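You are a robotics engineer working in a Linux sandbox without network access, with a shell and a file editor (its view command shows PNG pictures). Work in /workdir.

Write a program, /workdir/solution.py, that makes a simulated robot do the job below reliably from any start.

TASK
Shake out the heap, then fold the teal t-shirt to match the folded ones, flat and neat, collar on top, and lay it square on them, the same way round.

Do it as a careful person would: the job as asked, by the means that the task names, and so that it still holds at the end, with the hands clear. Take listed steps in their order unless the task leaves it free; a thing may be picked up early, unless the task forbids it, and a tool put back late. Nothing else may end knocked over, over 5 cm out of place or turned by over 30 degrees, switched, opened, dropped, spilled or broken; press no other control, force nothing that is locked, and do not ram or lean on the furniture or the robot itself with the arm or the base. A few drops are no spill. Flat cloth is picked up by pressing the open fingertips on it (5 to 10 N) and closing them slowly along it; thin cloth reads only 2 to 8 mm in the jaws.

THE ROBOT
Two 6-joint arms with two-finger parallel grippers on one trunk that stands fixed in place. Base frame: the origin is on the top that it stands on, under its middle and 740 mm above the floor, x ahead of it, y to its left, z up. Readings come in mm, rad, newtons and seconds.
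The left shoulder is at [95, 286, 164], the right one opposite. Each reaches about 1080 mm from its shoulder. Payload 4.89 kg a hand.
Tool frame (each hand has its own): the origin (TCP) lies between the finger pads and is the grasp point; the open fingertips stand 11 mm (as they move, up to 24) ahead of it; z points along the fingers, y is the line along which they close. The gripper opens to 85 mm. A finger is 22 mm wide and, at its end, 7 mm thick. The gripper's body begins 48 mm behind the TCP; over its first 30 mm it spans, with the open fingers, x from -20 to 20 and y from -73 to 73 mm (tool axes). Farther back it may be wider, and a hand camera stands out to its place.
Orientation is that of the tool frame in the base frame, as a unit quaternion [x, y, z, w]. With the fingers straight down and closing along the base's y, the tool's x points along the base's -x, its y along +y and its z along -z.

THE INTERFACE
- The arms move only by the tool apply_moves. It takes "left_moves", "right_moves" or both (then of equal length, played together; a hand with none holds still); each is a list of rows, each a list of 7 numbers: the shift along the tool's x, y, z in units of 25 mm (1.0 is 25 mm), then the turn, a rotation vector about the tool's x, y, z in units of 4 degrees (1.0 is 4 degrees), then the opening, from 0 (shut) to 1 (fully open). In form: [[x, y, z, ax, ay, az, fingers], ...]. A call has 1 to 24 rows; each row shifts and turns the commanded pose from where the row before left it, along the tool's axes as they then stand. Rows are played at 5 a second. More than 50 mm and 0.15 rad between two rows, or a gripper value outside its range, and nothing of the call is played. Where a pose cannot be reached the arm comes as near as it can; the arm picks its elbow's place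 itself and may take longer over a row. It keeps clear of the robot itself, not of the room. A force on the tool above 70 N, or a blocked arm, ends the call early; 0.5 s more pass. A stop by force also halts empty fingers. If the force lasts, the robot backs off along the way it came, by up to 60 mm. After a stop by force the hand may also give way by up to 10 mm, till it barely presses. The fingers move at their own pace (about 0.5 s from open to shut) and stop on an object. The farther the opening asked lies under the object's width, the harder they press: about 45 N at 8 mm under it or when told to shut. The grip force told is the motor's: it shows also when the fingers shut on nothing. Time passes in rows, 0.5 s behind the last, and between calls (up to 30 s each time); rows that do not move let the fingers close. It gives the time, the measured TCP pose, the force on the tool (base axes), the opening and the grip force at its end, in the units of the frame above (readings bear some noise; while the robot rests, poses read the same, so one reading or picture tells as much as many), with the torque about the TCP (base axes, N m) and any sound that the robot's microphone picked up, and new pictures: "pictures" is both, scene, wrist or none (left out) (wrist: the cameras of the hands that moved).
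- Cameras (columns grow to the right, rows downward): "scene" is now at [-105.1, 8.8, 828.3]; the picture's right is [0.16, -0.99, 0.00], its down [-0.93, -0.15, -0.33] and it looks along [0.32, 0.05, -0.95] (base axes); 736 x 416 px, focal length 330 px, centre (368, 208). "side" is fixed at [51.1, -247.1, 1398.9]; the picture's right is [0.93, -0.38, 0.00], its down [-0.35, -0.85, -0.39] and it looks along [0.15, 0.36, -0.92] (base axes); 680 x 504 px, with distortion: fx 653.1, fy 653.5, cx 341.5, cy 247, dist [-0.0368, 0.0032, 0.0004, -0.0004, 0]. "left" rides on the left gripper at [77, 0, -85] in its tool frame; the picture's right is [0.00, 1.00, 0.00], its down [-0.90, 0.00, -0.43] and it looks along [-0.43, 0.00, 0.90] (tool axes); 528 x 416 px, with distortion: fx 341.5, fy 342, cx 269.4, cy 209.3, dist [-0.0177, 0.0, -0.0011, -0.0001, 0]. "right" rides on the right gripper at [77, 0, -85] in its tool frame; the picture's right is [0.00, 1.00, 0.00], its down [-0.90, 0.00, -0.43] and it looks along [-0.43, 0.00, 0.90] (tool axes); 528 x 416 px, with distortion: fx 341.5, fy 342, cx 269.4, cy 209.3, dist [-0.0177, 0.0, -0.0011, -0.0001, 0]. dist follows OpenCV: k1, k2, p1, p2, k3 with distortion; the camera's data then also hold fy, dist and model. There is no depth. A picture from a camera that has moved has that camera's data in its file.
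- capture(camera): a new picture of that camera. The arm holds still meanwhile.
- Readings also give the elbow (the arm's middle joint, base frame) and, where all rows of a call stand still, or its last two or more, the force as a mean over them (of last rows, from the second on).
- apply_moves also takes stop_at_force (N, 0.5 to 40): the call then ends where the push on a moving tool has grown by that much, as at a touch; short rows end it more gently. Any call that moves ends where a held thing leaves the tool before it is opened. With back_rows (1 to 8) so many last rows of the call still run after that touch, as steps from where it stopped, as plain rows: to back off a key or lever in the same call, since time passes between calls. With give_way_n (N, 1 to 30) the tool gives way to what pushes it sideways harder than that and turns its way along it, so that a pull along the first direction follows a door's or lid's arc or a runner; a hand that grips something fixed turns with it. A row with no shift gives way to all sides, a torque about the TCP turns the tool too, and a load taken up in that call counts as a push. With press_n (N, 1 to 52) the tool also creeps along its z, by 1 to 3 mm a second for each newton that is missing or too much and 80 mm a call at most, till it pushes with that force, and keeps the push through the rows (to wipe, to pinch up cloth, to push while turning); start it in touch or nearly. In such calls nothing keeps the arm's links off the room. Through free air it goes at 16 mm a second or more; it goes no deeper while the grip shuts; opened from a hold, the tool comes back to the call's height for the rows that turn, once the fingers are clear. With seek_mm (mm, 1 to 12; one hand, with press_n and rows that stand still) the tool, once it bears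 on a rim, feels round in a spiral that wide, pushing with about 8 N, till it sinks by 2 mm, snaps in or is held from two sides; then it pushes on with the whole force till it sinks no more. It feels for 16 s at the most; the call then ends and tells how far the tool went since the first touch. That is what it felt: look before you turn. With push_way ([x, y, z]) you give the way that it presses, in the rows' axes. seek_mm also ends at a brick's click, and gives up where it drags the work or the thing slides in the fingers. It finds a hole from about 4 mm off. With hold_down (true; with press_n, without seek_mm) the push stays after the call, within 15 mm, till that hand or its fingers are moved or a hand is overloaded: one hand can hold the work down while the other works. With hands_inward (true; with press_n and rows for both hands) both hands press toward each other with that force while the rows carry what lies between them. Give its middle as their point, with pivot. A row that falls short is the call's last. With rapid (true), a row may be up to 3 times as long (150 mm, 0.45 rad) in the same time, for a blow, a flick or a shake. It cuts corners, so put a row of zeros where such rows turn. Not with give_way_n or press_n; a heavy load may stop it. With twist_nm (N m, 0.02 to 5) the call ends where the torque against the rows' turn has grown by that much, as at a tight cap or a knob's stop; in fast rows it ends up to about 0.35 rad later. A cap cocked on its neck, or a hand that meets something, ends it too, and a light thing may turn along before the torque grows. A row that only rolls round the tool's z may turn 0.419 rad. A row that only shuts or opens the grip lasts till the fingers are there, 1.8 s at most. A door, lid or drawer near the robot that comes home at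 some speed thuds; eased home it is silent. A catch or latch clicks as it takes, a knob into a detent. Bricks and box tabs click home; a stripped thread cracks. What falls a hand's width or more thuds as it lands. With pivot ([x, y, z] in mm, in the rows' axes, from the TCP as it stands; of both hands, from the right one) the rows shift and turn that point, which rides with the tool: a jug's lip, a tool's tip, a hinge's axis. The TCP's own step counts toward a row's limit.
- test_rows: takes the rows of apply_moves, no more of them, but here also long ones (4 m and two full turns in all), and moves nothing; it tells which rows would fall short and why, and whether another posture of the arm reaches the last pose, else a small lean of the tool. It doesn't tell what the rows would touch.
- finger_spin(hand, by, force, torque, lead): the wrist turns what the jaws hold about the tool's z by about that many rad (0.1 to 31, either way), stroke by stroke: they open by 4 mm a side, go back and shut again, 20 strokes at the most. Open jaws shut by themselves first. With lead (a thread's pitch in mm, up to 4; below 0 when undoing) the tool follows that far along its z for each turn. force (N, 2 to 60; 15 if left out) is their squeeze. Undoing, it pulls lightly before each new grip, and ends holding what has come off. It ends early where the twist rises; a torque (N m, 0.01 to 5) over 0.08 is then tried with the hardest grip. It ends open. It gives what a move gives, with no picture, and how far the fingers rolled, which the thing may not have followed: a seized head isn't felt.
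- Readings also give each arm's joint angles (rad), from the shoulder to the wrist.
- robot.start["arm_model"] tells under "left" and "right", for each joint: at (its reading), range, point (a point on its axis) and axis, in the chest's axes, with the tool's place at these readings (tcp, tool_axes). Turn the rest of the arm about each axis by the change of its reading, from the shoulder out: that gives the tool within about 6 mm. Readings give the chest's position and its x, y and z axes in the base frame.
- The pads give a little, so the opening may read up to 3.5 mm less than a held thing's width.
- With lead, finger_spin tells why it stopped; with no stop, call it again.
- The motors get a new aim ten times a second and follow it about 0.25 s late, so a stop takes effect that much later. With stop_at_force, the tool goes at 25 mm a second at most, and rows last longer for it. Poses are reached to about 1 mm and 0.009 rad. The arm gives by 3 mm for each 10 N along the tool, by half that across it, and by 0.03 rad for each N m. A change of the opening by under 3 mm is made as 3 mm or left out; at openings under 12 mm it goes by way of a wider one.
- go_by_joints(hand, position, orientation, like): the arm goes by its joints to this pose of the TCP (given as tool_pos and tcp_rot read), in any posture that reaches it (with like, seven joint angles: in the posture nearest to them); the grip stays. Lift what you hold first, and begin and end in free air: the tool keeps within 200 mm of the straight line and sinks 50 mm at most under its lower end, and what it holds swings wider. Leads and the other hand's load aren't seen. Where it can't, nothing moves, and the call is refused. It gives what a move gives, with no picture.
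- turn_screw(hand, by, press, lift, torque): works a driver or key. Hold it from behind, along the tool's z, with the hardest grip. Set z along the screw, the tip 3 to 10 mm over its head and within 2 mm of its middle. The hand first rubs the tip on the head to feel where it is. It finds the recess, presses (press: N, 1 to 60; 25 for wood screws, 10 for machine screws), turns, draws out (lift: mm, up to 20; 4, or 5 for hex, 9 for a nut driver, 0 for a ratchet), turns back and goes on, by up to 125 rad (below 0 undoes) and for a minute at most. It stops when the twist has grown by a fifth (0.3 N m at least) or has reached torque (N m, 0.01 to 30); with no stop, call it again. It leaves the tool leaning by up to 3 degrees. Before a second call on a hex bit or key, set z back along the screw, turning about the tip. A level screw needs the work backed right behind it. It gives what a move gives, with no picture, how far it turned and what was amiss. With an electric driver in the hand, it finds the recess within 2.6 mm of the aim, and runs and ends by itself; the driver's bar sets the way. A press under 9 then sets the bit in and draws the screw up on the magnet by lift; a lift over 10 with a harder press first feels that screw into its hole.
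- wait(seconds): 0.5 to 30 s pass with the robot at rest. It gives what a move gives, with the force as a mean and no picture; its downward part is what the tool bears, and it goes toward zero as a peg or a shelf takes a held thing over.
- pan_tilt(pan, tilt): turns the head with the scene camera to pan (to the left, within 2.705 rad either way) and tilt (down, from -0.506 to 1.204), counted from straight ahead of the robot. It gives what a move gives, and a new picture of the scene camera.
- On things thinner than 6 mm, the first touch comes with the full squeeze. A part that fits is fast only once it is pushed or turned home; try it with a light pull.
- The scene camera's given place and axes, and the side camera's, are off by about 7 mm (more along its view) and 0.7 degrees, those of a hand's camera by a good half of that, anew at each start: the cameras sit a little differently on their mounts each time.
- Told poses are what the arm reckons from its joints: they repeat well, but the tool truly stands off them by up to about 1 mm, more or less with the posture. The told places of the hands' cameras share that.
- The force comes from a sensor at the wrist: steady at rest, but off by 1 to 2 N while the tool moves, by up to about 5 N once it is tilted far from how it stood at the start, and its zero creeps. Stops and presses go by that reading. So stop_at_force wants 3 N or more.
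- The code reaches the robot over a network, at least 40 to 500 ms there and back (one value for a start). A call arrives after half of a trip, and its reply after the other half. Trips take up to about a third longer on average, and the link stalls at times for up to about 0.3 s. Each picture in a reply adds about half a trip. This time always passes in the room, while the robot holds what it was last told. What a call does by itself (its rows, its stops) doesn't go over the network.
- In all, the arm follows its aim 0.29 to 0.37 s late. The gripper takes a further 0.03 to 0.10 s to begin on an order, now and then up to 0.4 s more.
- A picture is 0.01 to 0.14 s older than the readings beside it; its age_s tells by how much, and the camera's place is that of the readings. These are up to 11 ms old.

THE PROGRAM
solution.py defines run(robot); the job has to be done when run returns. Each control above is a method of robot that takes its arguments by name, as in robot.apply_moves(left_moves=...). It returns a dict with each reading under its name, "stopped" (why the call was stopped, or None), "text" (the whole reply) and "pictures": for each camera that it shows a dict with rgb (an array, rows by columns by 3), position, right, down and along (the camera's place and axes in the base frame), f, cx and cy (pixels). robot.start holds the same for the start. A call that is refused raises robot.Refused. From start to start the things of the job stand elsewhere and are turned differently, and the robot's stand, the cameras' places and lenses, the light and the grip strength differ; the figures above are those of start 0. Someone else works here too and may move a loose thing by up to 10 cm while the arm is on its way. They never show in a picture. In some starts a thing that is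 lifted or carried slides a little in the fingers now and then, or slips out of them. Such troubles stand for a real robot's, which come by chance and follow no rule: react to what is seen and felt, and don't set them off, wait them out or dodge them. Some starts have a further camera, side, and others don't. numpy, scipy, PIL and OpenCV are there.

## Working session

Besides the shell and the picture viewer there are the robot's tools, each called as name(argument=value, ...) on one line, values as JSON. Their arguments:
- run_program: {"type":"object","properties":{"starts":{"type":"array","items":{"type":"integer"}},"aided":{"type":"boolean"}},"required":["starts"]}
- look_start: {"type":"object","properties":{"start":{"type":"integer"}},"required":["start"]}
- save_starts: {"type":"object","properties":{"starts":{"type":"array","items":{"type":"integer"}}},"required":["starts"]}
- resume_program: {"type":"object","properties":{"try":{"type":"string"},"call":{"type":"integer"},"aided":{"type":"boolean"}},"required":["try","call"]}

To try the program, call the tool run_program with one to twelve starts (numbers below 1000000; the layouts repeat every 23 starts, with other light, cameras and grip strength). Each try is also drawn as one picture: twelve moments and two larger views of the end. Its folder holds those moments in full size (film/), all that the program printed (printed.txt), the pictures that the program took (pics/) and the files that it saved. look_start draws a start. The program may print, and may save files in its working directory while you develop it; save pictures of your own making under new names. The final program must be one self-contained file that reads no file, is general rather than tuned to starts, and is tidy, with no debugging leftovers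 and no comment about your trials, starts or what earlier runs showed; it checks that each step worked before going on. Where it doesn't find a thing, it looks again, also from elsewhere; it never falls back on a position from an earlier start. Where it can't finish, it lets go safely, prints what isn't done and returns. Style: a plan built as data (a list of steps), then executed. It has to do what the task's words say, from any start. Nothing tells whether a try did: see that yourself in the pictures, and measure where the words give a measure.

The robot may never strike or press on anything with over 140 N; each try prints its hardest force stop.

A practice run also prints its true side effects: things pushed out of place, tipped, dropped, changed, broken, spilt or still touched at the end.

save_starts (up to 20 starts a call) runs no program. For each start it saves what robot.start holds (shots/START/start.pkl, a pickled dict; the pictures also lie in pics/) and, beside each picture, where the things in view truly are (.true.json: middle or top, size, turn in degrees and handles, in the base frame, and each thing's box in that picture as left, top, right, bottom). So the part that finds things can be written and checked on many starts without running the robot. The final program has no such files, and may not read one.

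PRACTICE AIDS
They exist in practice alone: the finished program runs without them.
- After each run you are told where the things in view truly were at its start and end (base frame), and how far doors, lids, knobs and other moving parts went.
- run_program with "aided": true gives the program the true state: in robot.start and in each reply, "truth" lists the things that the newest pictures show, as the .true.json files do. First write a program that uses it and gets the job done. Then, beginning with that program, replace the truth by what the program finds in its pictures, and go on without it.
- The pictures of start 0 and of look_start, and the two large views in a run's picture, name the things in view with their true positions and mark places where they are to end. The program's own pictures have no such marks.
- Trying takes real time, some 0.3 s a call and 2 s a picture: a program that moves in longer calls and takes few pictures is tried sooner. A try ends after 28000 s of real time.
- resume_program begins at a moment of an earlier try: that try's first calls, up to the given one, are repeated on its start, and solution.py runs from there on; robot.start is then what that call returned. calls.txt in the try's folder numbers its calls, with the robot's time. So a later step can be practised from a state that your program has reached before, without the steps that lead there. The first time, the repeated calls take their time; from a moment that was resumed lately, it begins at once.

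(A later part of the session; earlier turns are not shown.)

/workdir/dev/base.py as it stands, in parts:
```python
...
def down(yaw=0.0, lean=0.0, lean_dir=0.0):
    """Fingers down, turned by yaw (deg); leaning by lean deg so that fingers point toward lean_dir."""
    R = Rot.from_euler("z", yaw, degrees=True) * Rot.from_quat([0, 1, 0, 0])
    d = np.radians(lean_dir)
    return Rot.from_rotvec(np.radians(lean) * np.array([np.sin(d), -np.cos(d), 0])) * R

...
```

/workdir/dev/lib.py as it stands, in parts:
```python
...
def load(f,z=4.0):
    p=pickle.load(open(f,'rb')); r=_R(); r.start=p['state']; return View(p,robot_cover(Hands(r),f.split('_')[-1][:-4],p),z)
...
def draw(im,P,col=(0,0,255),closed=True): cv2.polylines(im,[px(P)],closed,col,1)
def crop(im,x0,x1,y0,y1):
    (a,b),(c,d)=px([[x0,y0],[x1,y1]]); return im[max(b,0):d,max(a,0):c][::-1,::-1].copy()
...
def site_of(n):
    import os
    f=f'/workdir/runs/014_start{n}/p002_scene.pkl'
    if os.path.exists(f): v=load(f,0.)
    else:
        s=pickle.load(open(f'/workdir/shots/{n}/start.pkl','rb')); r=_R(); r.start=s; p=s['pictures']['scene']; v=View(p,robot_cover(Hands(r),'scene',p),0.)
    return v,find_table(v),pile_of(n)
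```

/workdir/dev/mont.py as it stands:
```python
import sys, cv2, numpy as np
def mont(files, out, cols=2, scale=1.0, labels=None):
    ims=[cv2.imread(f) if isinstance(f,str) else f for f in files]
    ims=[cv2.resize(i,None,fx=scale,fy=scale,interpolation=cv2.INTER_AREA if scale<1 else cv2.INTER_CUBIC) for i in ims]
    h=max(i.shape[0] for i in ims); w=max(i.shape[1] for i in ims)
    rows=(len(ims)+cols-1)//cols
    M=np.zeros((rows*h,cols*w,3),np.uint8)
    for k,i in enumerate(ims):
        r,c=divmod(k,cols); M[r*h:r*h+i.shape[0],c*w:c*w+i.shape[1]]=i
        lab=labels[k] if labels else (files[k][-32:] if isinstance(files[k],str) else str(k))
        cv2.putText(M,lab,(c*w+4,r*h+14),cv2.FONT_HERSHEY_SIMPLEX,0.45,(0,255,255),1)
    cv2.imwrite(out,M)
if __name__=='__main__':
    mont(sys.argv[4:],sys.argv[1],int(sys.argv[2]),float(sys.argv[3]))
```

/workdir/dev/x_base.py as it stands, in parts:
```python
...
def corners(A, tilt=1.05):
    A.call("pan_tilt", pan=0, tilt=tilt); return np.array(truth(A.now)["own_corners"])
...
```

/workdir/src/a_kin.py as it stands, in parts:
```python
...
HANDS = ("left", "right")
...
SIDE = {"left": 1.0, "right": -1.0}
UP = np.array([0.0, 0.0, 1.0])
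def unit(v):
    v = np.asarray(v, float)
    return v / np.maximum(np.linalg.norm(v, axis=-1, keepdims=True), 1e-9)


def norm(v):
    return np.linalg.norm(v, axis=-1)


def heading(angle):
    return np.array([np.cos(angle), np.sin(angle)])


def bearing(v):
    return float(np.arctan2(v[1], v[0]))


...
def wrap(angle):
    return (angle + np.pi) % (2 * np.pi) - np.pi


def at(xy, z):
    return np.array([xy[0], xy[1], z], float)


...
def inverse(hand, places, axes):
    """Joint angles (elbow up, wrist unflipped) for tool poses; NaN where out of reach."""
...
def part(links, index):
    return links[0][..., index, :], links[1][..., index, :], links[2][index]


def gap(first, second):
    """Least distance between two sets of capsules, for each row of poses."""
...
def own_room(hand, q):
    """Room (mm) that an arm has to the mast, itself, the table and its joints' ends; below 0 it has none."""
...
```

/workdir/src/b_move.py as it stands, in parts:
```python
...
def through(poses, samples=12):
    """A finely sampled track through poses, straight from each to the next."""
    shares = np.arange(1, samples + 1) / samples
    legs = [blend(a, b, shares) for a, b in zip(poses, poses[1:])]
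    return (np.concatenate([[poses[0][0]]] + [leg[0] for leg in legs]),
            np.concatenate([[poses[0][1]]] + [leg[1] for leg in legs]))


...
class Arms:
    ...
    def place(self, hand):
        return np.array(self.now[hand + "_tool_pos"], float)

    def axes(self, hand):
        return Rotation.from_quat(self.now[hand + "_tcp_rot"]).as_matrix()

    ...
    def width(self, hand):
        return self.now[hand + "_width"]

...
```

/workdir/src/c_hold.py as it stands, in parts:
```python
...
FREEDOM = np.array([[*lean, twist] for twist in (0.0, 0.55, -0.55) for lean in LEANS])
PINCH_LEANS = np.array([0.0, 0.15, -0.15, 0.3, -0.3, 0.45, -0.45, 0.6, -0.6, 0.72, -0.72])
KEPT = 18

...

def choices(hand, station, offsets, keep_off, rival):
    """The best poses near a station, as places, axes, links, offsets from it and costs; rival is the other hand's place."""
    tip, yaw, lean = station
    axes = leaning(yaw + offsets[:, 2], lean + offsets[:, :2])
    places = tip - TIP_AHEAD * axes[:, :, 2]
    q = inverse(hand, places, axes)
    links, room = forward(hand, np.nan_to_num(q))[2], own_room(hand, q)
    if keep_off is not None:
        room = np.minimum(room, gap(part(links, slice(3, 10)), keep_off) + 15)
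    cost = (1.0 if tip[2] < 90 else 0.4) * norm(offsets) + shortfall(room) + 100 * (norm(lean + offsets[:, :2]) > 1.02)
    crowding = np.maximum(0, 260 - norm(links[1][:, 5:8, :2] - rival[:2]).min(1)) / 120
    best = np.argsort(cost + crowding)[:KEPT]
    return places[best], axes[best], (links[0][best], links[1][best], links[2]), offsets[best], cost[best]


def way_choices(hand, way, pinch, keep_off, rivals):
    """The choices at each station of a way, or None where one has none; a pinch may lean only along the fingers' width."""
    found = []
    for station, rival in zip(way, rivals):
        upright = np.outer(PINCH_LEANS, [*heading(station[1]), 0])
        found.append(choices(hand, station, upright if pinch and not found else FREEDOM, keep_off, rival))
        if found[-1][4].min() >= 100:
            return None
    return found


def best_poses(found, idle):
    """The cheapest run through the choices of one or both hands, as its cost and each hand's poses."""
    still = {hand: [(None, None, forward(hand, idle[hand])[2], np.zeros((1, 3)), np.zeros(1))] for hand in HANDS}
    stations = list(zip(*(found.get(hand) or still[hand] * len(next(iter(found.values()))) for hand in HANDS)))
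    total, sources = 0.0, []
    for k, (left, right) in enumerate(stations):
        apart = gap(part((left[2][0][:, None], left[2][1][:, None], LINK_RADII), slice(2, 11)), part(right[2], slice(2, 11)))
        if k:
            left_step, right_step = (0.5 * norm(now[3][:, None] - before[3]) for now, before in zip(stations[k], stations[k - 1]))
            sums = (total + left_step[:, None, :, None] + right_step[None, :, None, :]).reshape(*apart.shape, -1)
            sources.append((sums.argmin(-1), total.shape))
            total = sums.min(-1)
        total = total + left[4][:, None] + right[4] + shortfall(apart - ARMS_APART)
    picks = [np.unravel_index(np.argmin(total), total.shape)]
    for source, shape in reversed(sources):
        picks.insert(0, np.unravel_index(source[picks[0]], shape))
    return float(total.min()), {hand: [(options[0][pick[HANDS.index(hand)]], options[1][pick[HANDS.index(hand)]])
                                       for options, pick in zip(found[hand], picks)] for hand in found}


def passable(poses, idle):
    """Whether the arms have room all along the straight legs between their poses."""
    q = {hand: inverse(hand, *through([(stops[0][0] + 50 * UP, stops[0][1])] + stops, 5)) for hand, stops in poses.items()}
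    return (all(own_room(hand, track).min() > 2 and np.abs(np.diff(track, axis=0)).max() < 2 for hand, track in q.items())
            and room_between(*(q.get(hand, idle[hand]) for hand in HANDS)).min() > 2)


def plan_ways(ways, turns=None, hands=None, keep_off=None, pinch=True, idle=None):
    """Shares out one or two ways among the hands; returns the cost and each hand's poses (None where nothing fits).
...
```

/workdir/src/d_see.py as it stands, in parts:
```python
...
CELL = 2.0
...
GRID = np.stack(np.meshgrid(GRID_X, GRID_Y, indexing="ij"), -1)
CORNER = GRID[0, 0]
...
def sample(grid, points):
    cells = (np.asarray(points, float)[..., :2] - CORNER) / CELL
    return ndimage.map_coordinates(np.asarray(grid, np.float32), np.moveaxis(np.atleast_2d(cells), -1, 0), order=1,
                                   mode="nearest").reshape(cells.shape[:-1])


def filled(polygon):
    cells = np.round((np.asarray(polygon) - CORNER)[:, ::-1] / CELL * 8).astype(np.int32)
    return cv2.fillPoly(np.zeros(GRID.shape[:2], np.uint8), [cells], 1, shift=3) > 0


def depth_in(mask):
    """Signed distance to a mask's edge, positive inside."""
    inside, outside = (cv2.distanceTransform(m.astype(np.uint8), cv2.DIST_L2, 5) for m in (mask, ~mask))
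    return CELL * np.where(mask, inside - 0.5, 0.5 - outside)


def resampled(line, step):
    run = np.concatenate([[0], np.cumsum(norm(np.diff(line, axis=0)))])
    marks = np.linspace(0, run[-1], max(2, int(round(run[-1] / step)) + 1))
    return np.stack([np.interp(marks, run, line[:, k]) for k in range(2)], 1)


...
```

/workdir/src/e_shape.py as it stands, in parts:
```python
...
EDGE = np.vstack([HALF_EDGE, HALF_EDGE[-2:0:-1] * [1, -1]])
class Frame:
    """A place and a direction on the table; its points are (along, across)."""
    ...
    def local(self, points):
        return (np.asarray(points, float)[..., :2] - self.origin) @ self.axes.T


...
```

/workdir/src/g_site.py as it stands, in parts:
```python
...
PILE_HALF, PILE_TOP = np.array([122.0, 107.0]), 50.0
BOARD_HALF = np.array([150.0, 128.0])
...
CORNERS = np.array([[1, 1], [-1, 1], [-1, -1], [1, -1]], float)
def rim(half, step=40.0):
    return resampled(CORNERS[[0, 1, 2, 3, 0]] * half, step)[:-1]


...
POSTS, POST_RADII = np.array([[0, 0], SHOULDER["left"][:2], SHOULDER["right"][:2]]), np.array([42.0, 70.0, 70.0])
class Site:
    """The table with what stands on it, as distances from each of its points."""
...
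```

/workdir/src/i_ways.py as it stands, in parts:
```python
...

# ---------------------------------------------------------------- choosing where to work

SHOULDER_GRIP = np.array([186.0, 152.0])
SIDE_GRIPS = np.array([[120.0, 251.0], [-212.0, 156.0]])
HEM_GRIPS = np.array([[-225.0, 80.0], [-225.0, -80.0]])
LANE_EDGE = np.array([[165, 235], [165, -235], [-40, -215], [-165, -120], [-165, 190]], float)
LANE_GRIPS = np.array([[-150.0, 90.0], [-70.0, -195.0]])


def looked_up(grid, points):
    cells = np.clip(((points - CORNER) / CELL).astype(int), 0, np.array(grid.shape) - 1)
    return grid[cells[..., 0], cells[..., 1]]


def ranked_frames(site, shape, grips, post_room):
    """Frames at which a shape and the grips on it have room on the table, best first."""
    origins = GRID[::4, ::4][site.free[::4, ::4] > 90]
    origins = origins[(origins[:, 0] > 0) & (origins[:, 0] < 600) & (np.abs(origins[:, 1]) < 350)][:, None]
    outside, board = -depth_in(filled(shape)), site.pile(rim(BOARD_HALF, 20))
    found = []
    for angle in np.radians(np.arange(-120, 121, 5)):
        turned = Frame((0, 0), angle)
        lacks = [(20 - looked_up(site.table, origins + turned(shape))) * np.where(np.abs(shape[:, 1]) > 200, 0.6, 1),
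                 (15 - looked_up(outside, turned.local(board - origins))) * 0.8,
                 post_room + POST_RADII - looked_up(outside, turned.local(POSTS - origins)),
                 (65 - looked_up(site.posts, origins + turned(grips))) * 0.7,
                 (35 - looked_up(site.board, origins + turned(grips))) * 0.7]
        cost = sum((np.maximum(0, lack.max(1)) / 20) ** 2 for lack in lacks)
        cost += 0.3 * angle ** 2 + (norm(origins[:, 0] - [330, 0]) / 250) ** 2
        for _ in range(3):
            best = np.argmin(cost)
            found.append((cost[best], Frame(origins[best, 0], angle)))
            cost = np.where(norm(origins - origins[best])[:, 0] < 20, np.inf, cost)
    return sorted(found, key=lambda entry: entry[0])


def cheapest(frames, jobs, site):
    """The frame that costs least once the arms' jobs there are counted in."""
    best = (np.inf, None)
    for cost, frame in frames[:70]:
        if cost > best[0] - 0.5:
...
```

```bash
cd /workdir && python3 - <<'EOF'
s=open('src/c_hold.py').read()
s=s.replace('''def choices(hand, station, offsets, keep_off, rival):
    """The best poses near a station, as places, axes, links, offsets from it and costs; rival is the other hand's place."""
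    tip, yaw, lean = station
''','''def choices(hand, station, pinch, keep_off, rival):
    """The best poses near a station, as places, axes, links, offsets from it, costs and joint angles.

    A pinch may lean only along the fingers' width, so that both touch. rival is the other hand's place."""
    tip, yaw, lean = station
    offsets = np.outer(PINCH_LEANS, [*heading(yaw), 0]) if pinch else FREEDOM
''')
s=s.replace('''    if keep_off is not None:
        room = np.minimum(room, gap(part(links, slice(3, 10)), keep_off) + 15)
''','''    if pinch:
        room = np.minimum(room, own_room(hand, inverse(hand, places + HOVER * UP, axes)))
    if keep_off is not None:
        room = np.minimum(room, gap(part(links, slice(3, 10)), keep_off) + 15)
''')
s=s.replace('offsets[best], cost[best]','offsets[best], cost[best], np.nan_to_num(q[best])')
s=s.replace('''    """The choices at each station of a way, or None where one has none; a pinch may lean only along the fingers' width."""''','''    """The choices at each station of a way, or None where one has none."""''')
s=s.replace('''        upright = np.outer(PINCH_LEANS, [*heading(station[1]), 0])
        found.append(choices(hand, station, upright if pinch and not found else FREEDOM, keep_off, rival))''','''        found.append(choices(hand, station, pinch and not found, keep_off, rival))''')
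s=s.replace('np.zeros((1, 3)), np.zeros(1))] for hand in HANDS}','np.zeros((1, 3)), np.zeros(1), np.zeros((1, 6)))]\n             for hand in HANDS}')
s=s.replace('''            left_step, right_step = (0.5 * norm(now[3][:, None] - before[3]) for now, before in zip(stations[k], stations[k - 1]))''','''            left_step, right_step = (0.5 * norm(now[3][:, None] - before[3]) + 100 * (norm(now[5][:, None] - before[5]) > 3)
                                     for now, before in zip(stations[k], stations[k - 1]))''')
s=s.replace('KEPT = 18','KEPT, HOVER = 18, 40.0')
s=s.replace('''def passable(poses, idle):''','''def passable(poses, pinch, idle):''')
s=s.replace('through([(stops[0][0] + 50 * UP, stops[0][1])] + stops, 5)','through([(stops[0][0] + pinch * HOVER * UP, stops[0][1])] + stops, 5)')
s=s.replace('passable(poses, idle):\n                best','passable(poses, pinch, idle):\n                best')
s=s.replace('[:12]:','[:36]:')
open('src/c_hold.py','w').write(s)

s=open('src/i_ways.py').read()
a=s.index('# ---------------------------------------------------------------- choosing where')
head='''

# ---------------------------------------------------------------- the ways that the job needs

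PINCH_OPENING, PINCH_FORCE = 42.0, 7.0
HANG_HEIGHT, TRAIL, CORNER_SPAN = 590.0, 200.0, 420.0
FOLD_LINE, FOLD_LEAN = 104.0, 0.6
EDGE_TURNS = (0.0, 0.35, -0.35)


def corner_turns(sense):
    """A corner may be pinched across either of its edges, or between them."""
    return tuple(sense * np.pi / 4 * np.arange(3))


def inward(frame, side, size):
    """A lean that keeps the wrist of the hand on that side of a frame away from the other hand."""
    return size * np.array([0.3, -side]) @ frame.axes


def trail_line(lane, hand):
    """Where the lowest tip of the hanging shirt is to come down, and the way that its hand then goes."""
    way = np.array([0.3, 0.95 * SIDE[hand]]) @ lane.axes
    return lane([-10, 0]) - 60 * way, way


def lay_way(frame, side, yaw, first, last, half_span):
    """Lays cloth that hangs from two hands down along a frame, from first to last."""
    drop = last - first + 20
    return [(at(frame([first + share * (last - first), side * half_span]), z), yaw, inward(frame, side, size) - back * frame.axes[0])
            for share, z, size, back in ((0, drop + 10, 0.2, 0), (0.45, 0.4 * drop, 0.2, 0), (1, 14, 0.05, 0.5))]


def leaving(way, toward):
    """A way with a last station that draws the opened fingers off the cloth."""
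    tip, yaw, lean = way[-1]
    return way + [(tip + at(25 * toward, 65), yaw, lean)]


def opening_way(lane, side, yaw):
    """Lays down the shirt that hangs by two opposite corners."""
    return leaving([(at(lane([-40, side * 190]), 390), yaw, inward(lane, side, 0.3)),
                    *lay_way(lane, side, yaw, -150, 150, CORNER_SPAN / 2)], lane.axes[0])


def swung(start, end, half_span, z, side, yaw):
    """Stations that carry a hand from one frame to another, at a fixed span from its fellow."""
    turn = wrap(end.angle - start.angle)
    frames = [(Frame(start.origin + share * (end.origin - start.origin), start.angle + share * turn), share * turn)
              for share in np.linspace(0, 1, 2 + int(abs(turn) / 0.6))]
    return [(at(frame([0, side * half_span]), z), yaw + turned, inward(frame, side, 0.25)) for frame, turned in frames]


def bed_way(site, bed, side, yaw, along, half_span):
    """Lays the shirt that hangs by its shoulders on its bed; what comes beyond the table's edge is let down."""
    way = lay_way(bed, side, yaw, -232, along, half_span)
    tip, yaw, lean = way[-1]
    beyond = max(0.0, -sample(site.table, tip) - 45)
    return leaving(way + [(tip - at(0.3 * beyond * bed.axes[0], 0.8 * beyond), yaw, lean)], bed.axes[0])


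def shoulder_ways(site, grips, yaws, middle, bed, along, half_span):
    """From pinching the shoulders, the left one first, to shaking over the middle and laying the shirt on its bed."""
    start, ways = Frame(middle, bearing(grips[0] - grips[1]) - np.pi / 2), []
    for side, grip, yaw in zip((1, -1), grips, yaws):
        square = yaw + wrap(2 * (start.angle + np.pi / 2 - yaw)) / 2
        carried = swung(start, Frame(bed([-120, 0]), bed.angle), half_span - 12, 500, side, square)
        ways.append([(at(grip, 6), yaw, (0, 0)), (at(grip, 150), yaw, inward(start, side, 0.1)), *carried,
                     *bed_way(site, bed, side, carried[-1][1], along, half_span)])
    return ways


def fold_way(start, end, yaw, rest_height):
    """Carries an edge over in an arc a little flatter than the flap's own."""
    toward, length = unit(end - start), norm(end - start)
    top = 0.36 * length
    arc = ((0.17, 0.7 * top + 6, -0.2), (0.5, top + 6, 0.2), (0.8, 0.6 * top + rest_height, 0.7), (1, rest_height, 1))
    return leaving([(at(start, 6), yaw, (0, 0))] + [(at(start + share * length * toward, z), yaw, -toward * FOLD_LEAN * lean)
                                                    for share, z, lean in arc], toward)


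def side_ways(shirt, side, grips, line=FOLD_LINE):
    """Folds the points grips of one side, as (along, out), over the line; with the turns that their pinches allow."""
    return ([fold_way(shirt([along, side * out]), shirt([along, side * (2 * line - out + 8)]), shirt.angle, 16)
             for along, out in grips], [corner_turns(side) if along < -190 else EDGE_TURNS for along, _ in grips])


def draw_ways(shirt, grips, goal):
    """Draws the strip, held at grips on its hem, to another frame."""
    ways = [[(at(shirt(grip), 6), shirt.angle + np.pi / 2, (0, 0)),
             (at((shirt(grip) + goal(grip)) / 2, 30), shirt.angle + np.pi / 2 + wrap(goal.angle - shirt.angle) / 2, (0, 0)),
             (at(goal(grip), 16), shirt.angle + np.pi / 2 + wrap(goal.angle - shirt.angle), 0.3 * goal.axes[0])] for grip in grips]
    return [leaving(way, -0.5 * goal.axes[0]) for way in ways], [corner_turns(-np.sign(grip[1])) for grip in grips]


def half_ways(shirt, grips, top):
    """Folds the hem, held at grips, up to the top."""
    return ([fold_way(shirt(grip), shirt([top - 28, grip[1]]), shirt.angle + np.pi / 2, 26) for grip in grips],
            [corner_turns(-np.sign(grip[1])) for grip in grips])


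def stack_ways(fold, target, length):
    """Turns the packet over like a page, from the frame at the middle of its fold to the one on the pile."""
    ways = []
    for side in (1, -1):
        across, yaw = side * 80, fold.angle + np.pi / 2
        carried = swung(Frame(fold([124, 0]), fold.angle), Frame(target([-length - 15, 0]), target.angle), 80, 335, side, yaw)
        laid = [(at(target([along, across]), PILE_TOP + z), carried[-1][1], -target.axes[0] * FOLD_LEAN * lean)
                for along, z, lean in ((2 - length, length - 10, 0), (-152, 140, 0.3), (-62, 60, 0.7), (-8, 18, 1))]
        ways.append(leaving([(at(fold([10, across]), 22), yaw, (0, 0)), (at(fold([74, across]), 170), yaw, (0, 0)), *carried, *laid],
                            target.axes[0]))
    return ways, [(0.0, -0.6), (0.0, 0.6)]


'''
tail='''# ---------------------------------------------------------------- choosing where to work

SHOULDER_GRIP = np.array([186.0, 152.0])
SLEEVE_GRIPS = np.array([[120.0, 251.0], [85.0, 229.0], [50.0, 205.0], [20.0, 163.0], [-20.0, 161.0], [-60.0, 160.0]])
CORNER_GRIP = np.array([-218.0, 155.0])
HEM_GRIPS = np.array([[-222.0, 88.0], [-222.0, -88.0]])
STRIP = CORNERS * [234.0, 108.0]
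LANE_EDGE = np.array([[165, 235], [165, -235], [-40, -215], [-165, -120], [-165, 190]], float)
LANE_GRIPS = np.array([[-150.0, 90.0], [-70.0, -195.0]])


def looked_up(grid, points):
    cells = np.clip(((points - CORNER) / CELL).astype(int), 0, np.array(grid.shape) - 1)
    return grid[cells[..., 0], cells[..., 1]]


def ranked_frames(site, shape, borne, grips, near, angles):
    """Frames at which a shape has room, best first: the points borne lie on the table and the grips are free."""
    origins = GRID[::4, ::4][site.free[::4, ::4] > 60]
    origins = origins[norm(origins - near) < 380][:, None]
    inside = filled(shape)
    outside, body, board = -depth_in(inside), GRID[::12, ::12][inside[::12, ::12]], site.pile(rim(BOARD_HALF, 20))
    found = []
    for angle in angles:
        turned = Frame((0, 0), angle)
        lacks = [20 - looked_up(site.table, origins + turned(borne)),
                 (8 - looked_up(outside, turned.local(board - origins))) * 0.8,
                 24 + POST_RADII - looked_up(outside, turned.local(POSTS - origins)),
                 (60 - looked_up(site.posts, origins + turned(grips))) * 0.7,
                 (30 - looked_up(site.board, origins + turned(grips))) * 0.7]
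        cost = sum((np.maximum(0, lack.max(1)) / 20) ** 2 for lack in lacks)
        cost += 12 * (looked_up(site.table, origins + turned(body)) < 8).mean(1) ** 0.7
        cost += 0.3 * angle ** 2 + (norm(origins[:, 0] - near) / 250) ** 2
        for _ in range(4):
            best = np.argmin(cost)
            found.append((cost[best], Frame(origins[best, 0], angle)))
            cost = np.where(norm(origins - origins[best])[:, 0] < 25, np.inf, cost)
    return sorted(found, key=lambda entry: entry[0])


def cheapest(frames, efforts, enough=5):
    """The cost and the frame that are least once the arms' efforts there are counted in."""
    found = []
    for cost, frame in frames[:120]:
        if len(found) >= enough or (found and cost > min(found)[0] - 0.5):
            break
        for effort in efforts(frame):
            cost += 0.25 * effort
            if effort >= 100:
                break
        else:
            found.append((cost, len(found), frame))
    return (min(found)[0], min(found)[2]) if found else (np.inf, None)


def choose_lane(site):
    """Where the shirt is hung up and first laid half open."""
    def efforts(lane):
        yaw = lane.angle + np.pi / 2
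        yield site.plan([opening_way(lane, side, yaw) for side in (1, -1)], hands=HANDS)[0]
        yield site.plan([[(at(grip, z), yaw, (0, 0)) for z in (6, 150)] for grip in lane(LANE_GRIPS)], [EDGE_TURNS] * 2, HANDS)[0]

    return cheapest(ranked_frames(site, LANE_EDGE, LANE_EDGE[2:], LANE_GRIPS, WORK_MIDDLE, HEADINGS), efforts)[1]


def hangs_over(site, shirt):
    return sample(site.table, shirt([[234, 52], [234, -52], [212, 104], [212, -104]])).min() < -25


def choose_strip(site, shirt, grips):
    """The cost and the frame of a place wholly on the table to which the strip can be drawn back."""
    def efforts(goal):
        yield site.plan(*draw_ways(shirt, grips, goal))[0]
        yield site.plan(*half_ways(goal, grips, 234))[0]

    frames = []
    for cost, goal in ranked_frames(site, STRIP, STRIP[1:3], grips, shirt.origin, shirt.angle + np.radians(np.arange(-30, 31, 5))):
        pull = goal.local(shirt([-234, 0])) + [234, 0]
        if pull[0] > 20 and not hangs_over(site, goal):
            frames.append((cost + 3 * bearing(pull) ** 2 + 2 * wrap(goal.angle - shirt.angle) ** 2, goal))
    return cheapest(sorted(frames, key=lambda entry: entry[0]), efforts, 3)


def choose_bed(site, lane):
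    """Where the shirt is laid flat and folded."""
    def efforts(bed):
        yield site.plan([bed_way(site, bed, side, bed.angle + np.pi / 2, *SHOULDER_GRIP) for side in (1, -1)], hands=HANDS)[0]
        for side in (1, -1):
            borne = sample(site.table, bed(SLEEVE_GRIPS * [1, side])) > 25
            yield site.plan(*side_ways(bed, side, [SLEEVE_GRIPS[np.argmax(borne)], CORNER_GRIP]))[0] + 2 * np.argmax(borne)
        yield site.plan(*shoulder_ways(site, lane(LANE_GRIPS), [lane.angle + np.pi / 2] * 2, lane.origin, bed, *SHOULDER_GRIP))[0]
        cost, strip = choose_strip(site, bed, HEM_GRIPS) if hangs_over(site, bed) else (site.plan(*half_ways(bed, HEM_GRIPS, 234))[0], bed)
        yield cost
        yield site.plan(*stack_ways(strip, Frame(site.pile([119, 0]), site.pile.angle), 238))[0]

    borne = np.array([[-234, 164], [-234, -164], [0, 172], [0, -172]], float)
    grips = np.array([*SLEEVE_GRIPS[:3], CORNER_GRIP, HEM_GRIPS[0]])
    return cheapest(ranked_frames(site, EDGE, borne, np.vstack([grips, grips * [1, -1]]), WORK_MIDDLE, HEADINGS), efforts)[1]
'''
tail=tail.replace('SHOULDER_GRIP = np','WORK_MIDDLE, HEADINGS = np.array([330.0, 0.0]), np.radians(np.arange(-120, 121, 5))\nSHOULDER_GRIP = np',1)
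head=head.replace('''*bed_way(site, bed, side, carried[-1][1], along, half_span)])
    return ways''','''*bed_way(site, bed, side, carried[-1][1], along, half_span)])
    return ways, [EDGE_TURNS] * 2, HANDS''')
open('src/i_ways.py','w').write(head+tail)
s=open('src/g_site.py').read()
s+='''
    def plan(self, ways, turns=None, hands=None):
        return plan_ways(ways, turns, hands, self.pile_rods)
'''
open('src/g_site.py','w').write(s)
EOF
cat > dev/t4.py <<'EOF'
exec(open('/workdir/dev/lib.py').read())
import time
for n in [int(a) for a in sys.argv[1:]]:
    v,table,G=site_of(n); site=Site(table,G); t=time.process_time(); im=v.rgb[...,::-1].copy(); lab=str(n)
    lane=choose_lane(site)
    if lane:
        draw(im,lane(LANE_EDGE),(255,128,0)); lab+=' lane %.0f'%np.degrees(lane.angle)
        bed=choose_bed(site,lane)
        if bed:
            draw(im,bed(EDGE),(0,255,255)); lab+=' bed %.0f'%np.degrees(bed.angle)
            e=bed(resampled(np.vstack([EDGE,EDGE[:1]]),10)); lab+=' t%.0f b%.0f p%.0f'%tuple(sample(m,e).min() for m in (site.table,site.board,site.posts))
            if hangs_over(site,bed): draw(im,choose_strip(site,bed,HEM_GRIPS)[1](STRIP),(0,0,255))
    print(lab,'cpu %.0f'%(time.process_time()-t),flush=True)
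    pickle.dump((crop(im,-200,700,-500,500),lab),open(f'/tmp/plan{n}.pkl','wb'))
EOF
cat > dev/planshow.py <<'EOF'
import sys,pickle; sys.path.insert(0,'/workdir/dev')
from mont import mont
d=[pickle.load(open(f'/tmp/plan{n}.pkl','rb')) for n in sys.argv[1:]]
mont([a for a,b in d],'/workdir/dev/a.png',4,0.9,[b for a,b in d])
EOF
export OMP_NUM_THREADS=1; (timeout 560 python3 dev/t4.py 0 2 3 7 8 9 10 15  > /tmp/o1 2>&1 & timeout 560 python3 dev/t4.py 17 19 1 4 5 6 11 22 > /tmp/o2 2>&1; wait); cat /tmp/o1 /tmp/o2; python3 dev/planshow.py 0 2 3 7 8 9 10 15 17 19 1 4 5 6 11 22
```

```text
0 lane -40 bed 25 t6 b-13 p11 cpu 23
2 lane 25 bed 50 t-63 b9 p-0 cpu 226
3 lane -25 bed -50 t-34 b-9 p21 cpu 191
17 lane -20 cpu 68
19 lane -25 bed -40 t-167 b7 p54 cpu 108
1 lane 0 bed -25 t3 b24 p21 cpu 17
4 lane -5 bed -15 t10 b20 p73 cpu 18
5 lane 0 bed -25 t11 b10 p60 cpu 26
6 lane 20 bed 25 t37 b15 p99 cpu 166
11 lane 0 bed 0 t31 b22 p56 cpu 19
```

```bash
cd /workdir; ls; ls src dev runs | head -150; wc -l src/*.py
```

```text
__pycache__
dev
pics
runs
shots
solution.py
src
start0
dev:
a.png
b.png
base.py
caps.py
dbg.py
e1.py
e10.py
e2.py
e3.py
e4.py
e5.py
e6.py
e7.py
e8.py
e9.py
kin.py
lib.py
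mk.sh
mock.py
mont.py
o0.png
o1.png
oshow.py
planshow.py
show.py
t1.py
t2.py
t3.py
t4.py
t5.py
t6.py
t7.py
tail.py
util.py
wshow.py
x_base.py
x_fold.py

runs:
003_start11
004_start11
004_start17
004_start6
005_start11
005_start12
005_start14
005_start16
005_start18
005_start20
005_start21
005_start4
006_start11
006_start12
006_start14
006_start18
006_start4
007_start11
007_start12
007_start14
007_start18
007_start4
008_start11
008_start12
008_start14
008_start18
008_start20
008_start4
009_start11
009_start12
009_start14
009_start18
009_start20
009_start27
009_start34
009_start35
009_start37
009_start4
009_start41
009_start43
010_start37
011_start20
012_start11
012_start12
012_start14
012_start20
012_start34
012_start35
012_start37
012_start4
012_start43
012_start57
012_start58
012_start60
013_start11
013_start12
013_start14
013_start16
013_start18
013_start20
014_start0
014_start1
014_start10
014_start15
014_start17
014_start18
014_start19
014_start2
014_start22
014_start5
014_start6
014_start7

src:
a_kin.py
b_move.py
c_hold.py
d_see.py
e_shape.py
g_site.py
h_cloth.py
i_ways.py
  163 src/a_kin.py
  180 src/b_move.py
  130 src/c_hold.py
  202 src/d_see.py
   32 src/e_shape.py
   79 src/g_site.py
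   46 src/h_cloth.py
  213 src/i_ways.py
 1045 total
```

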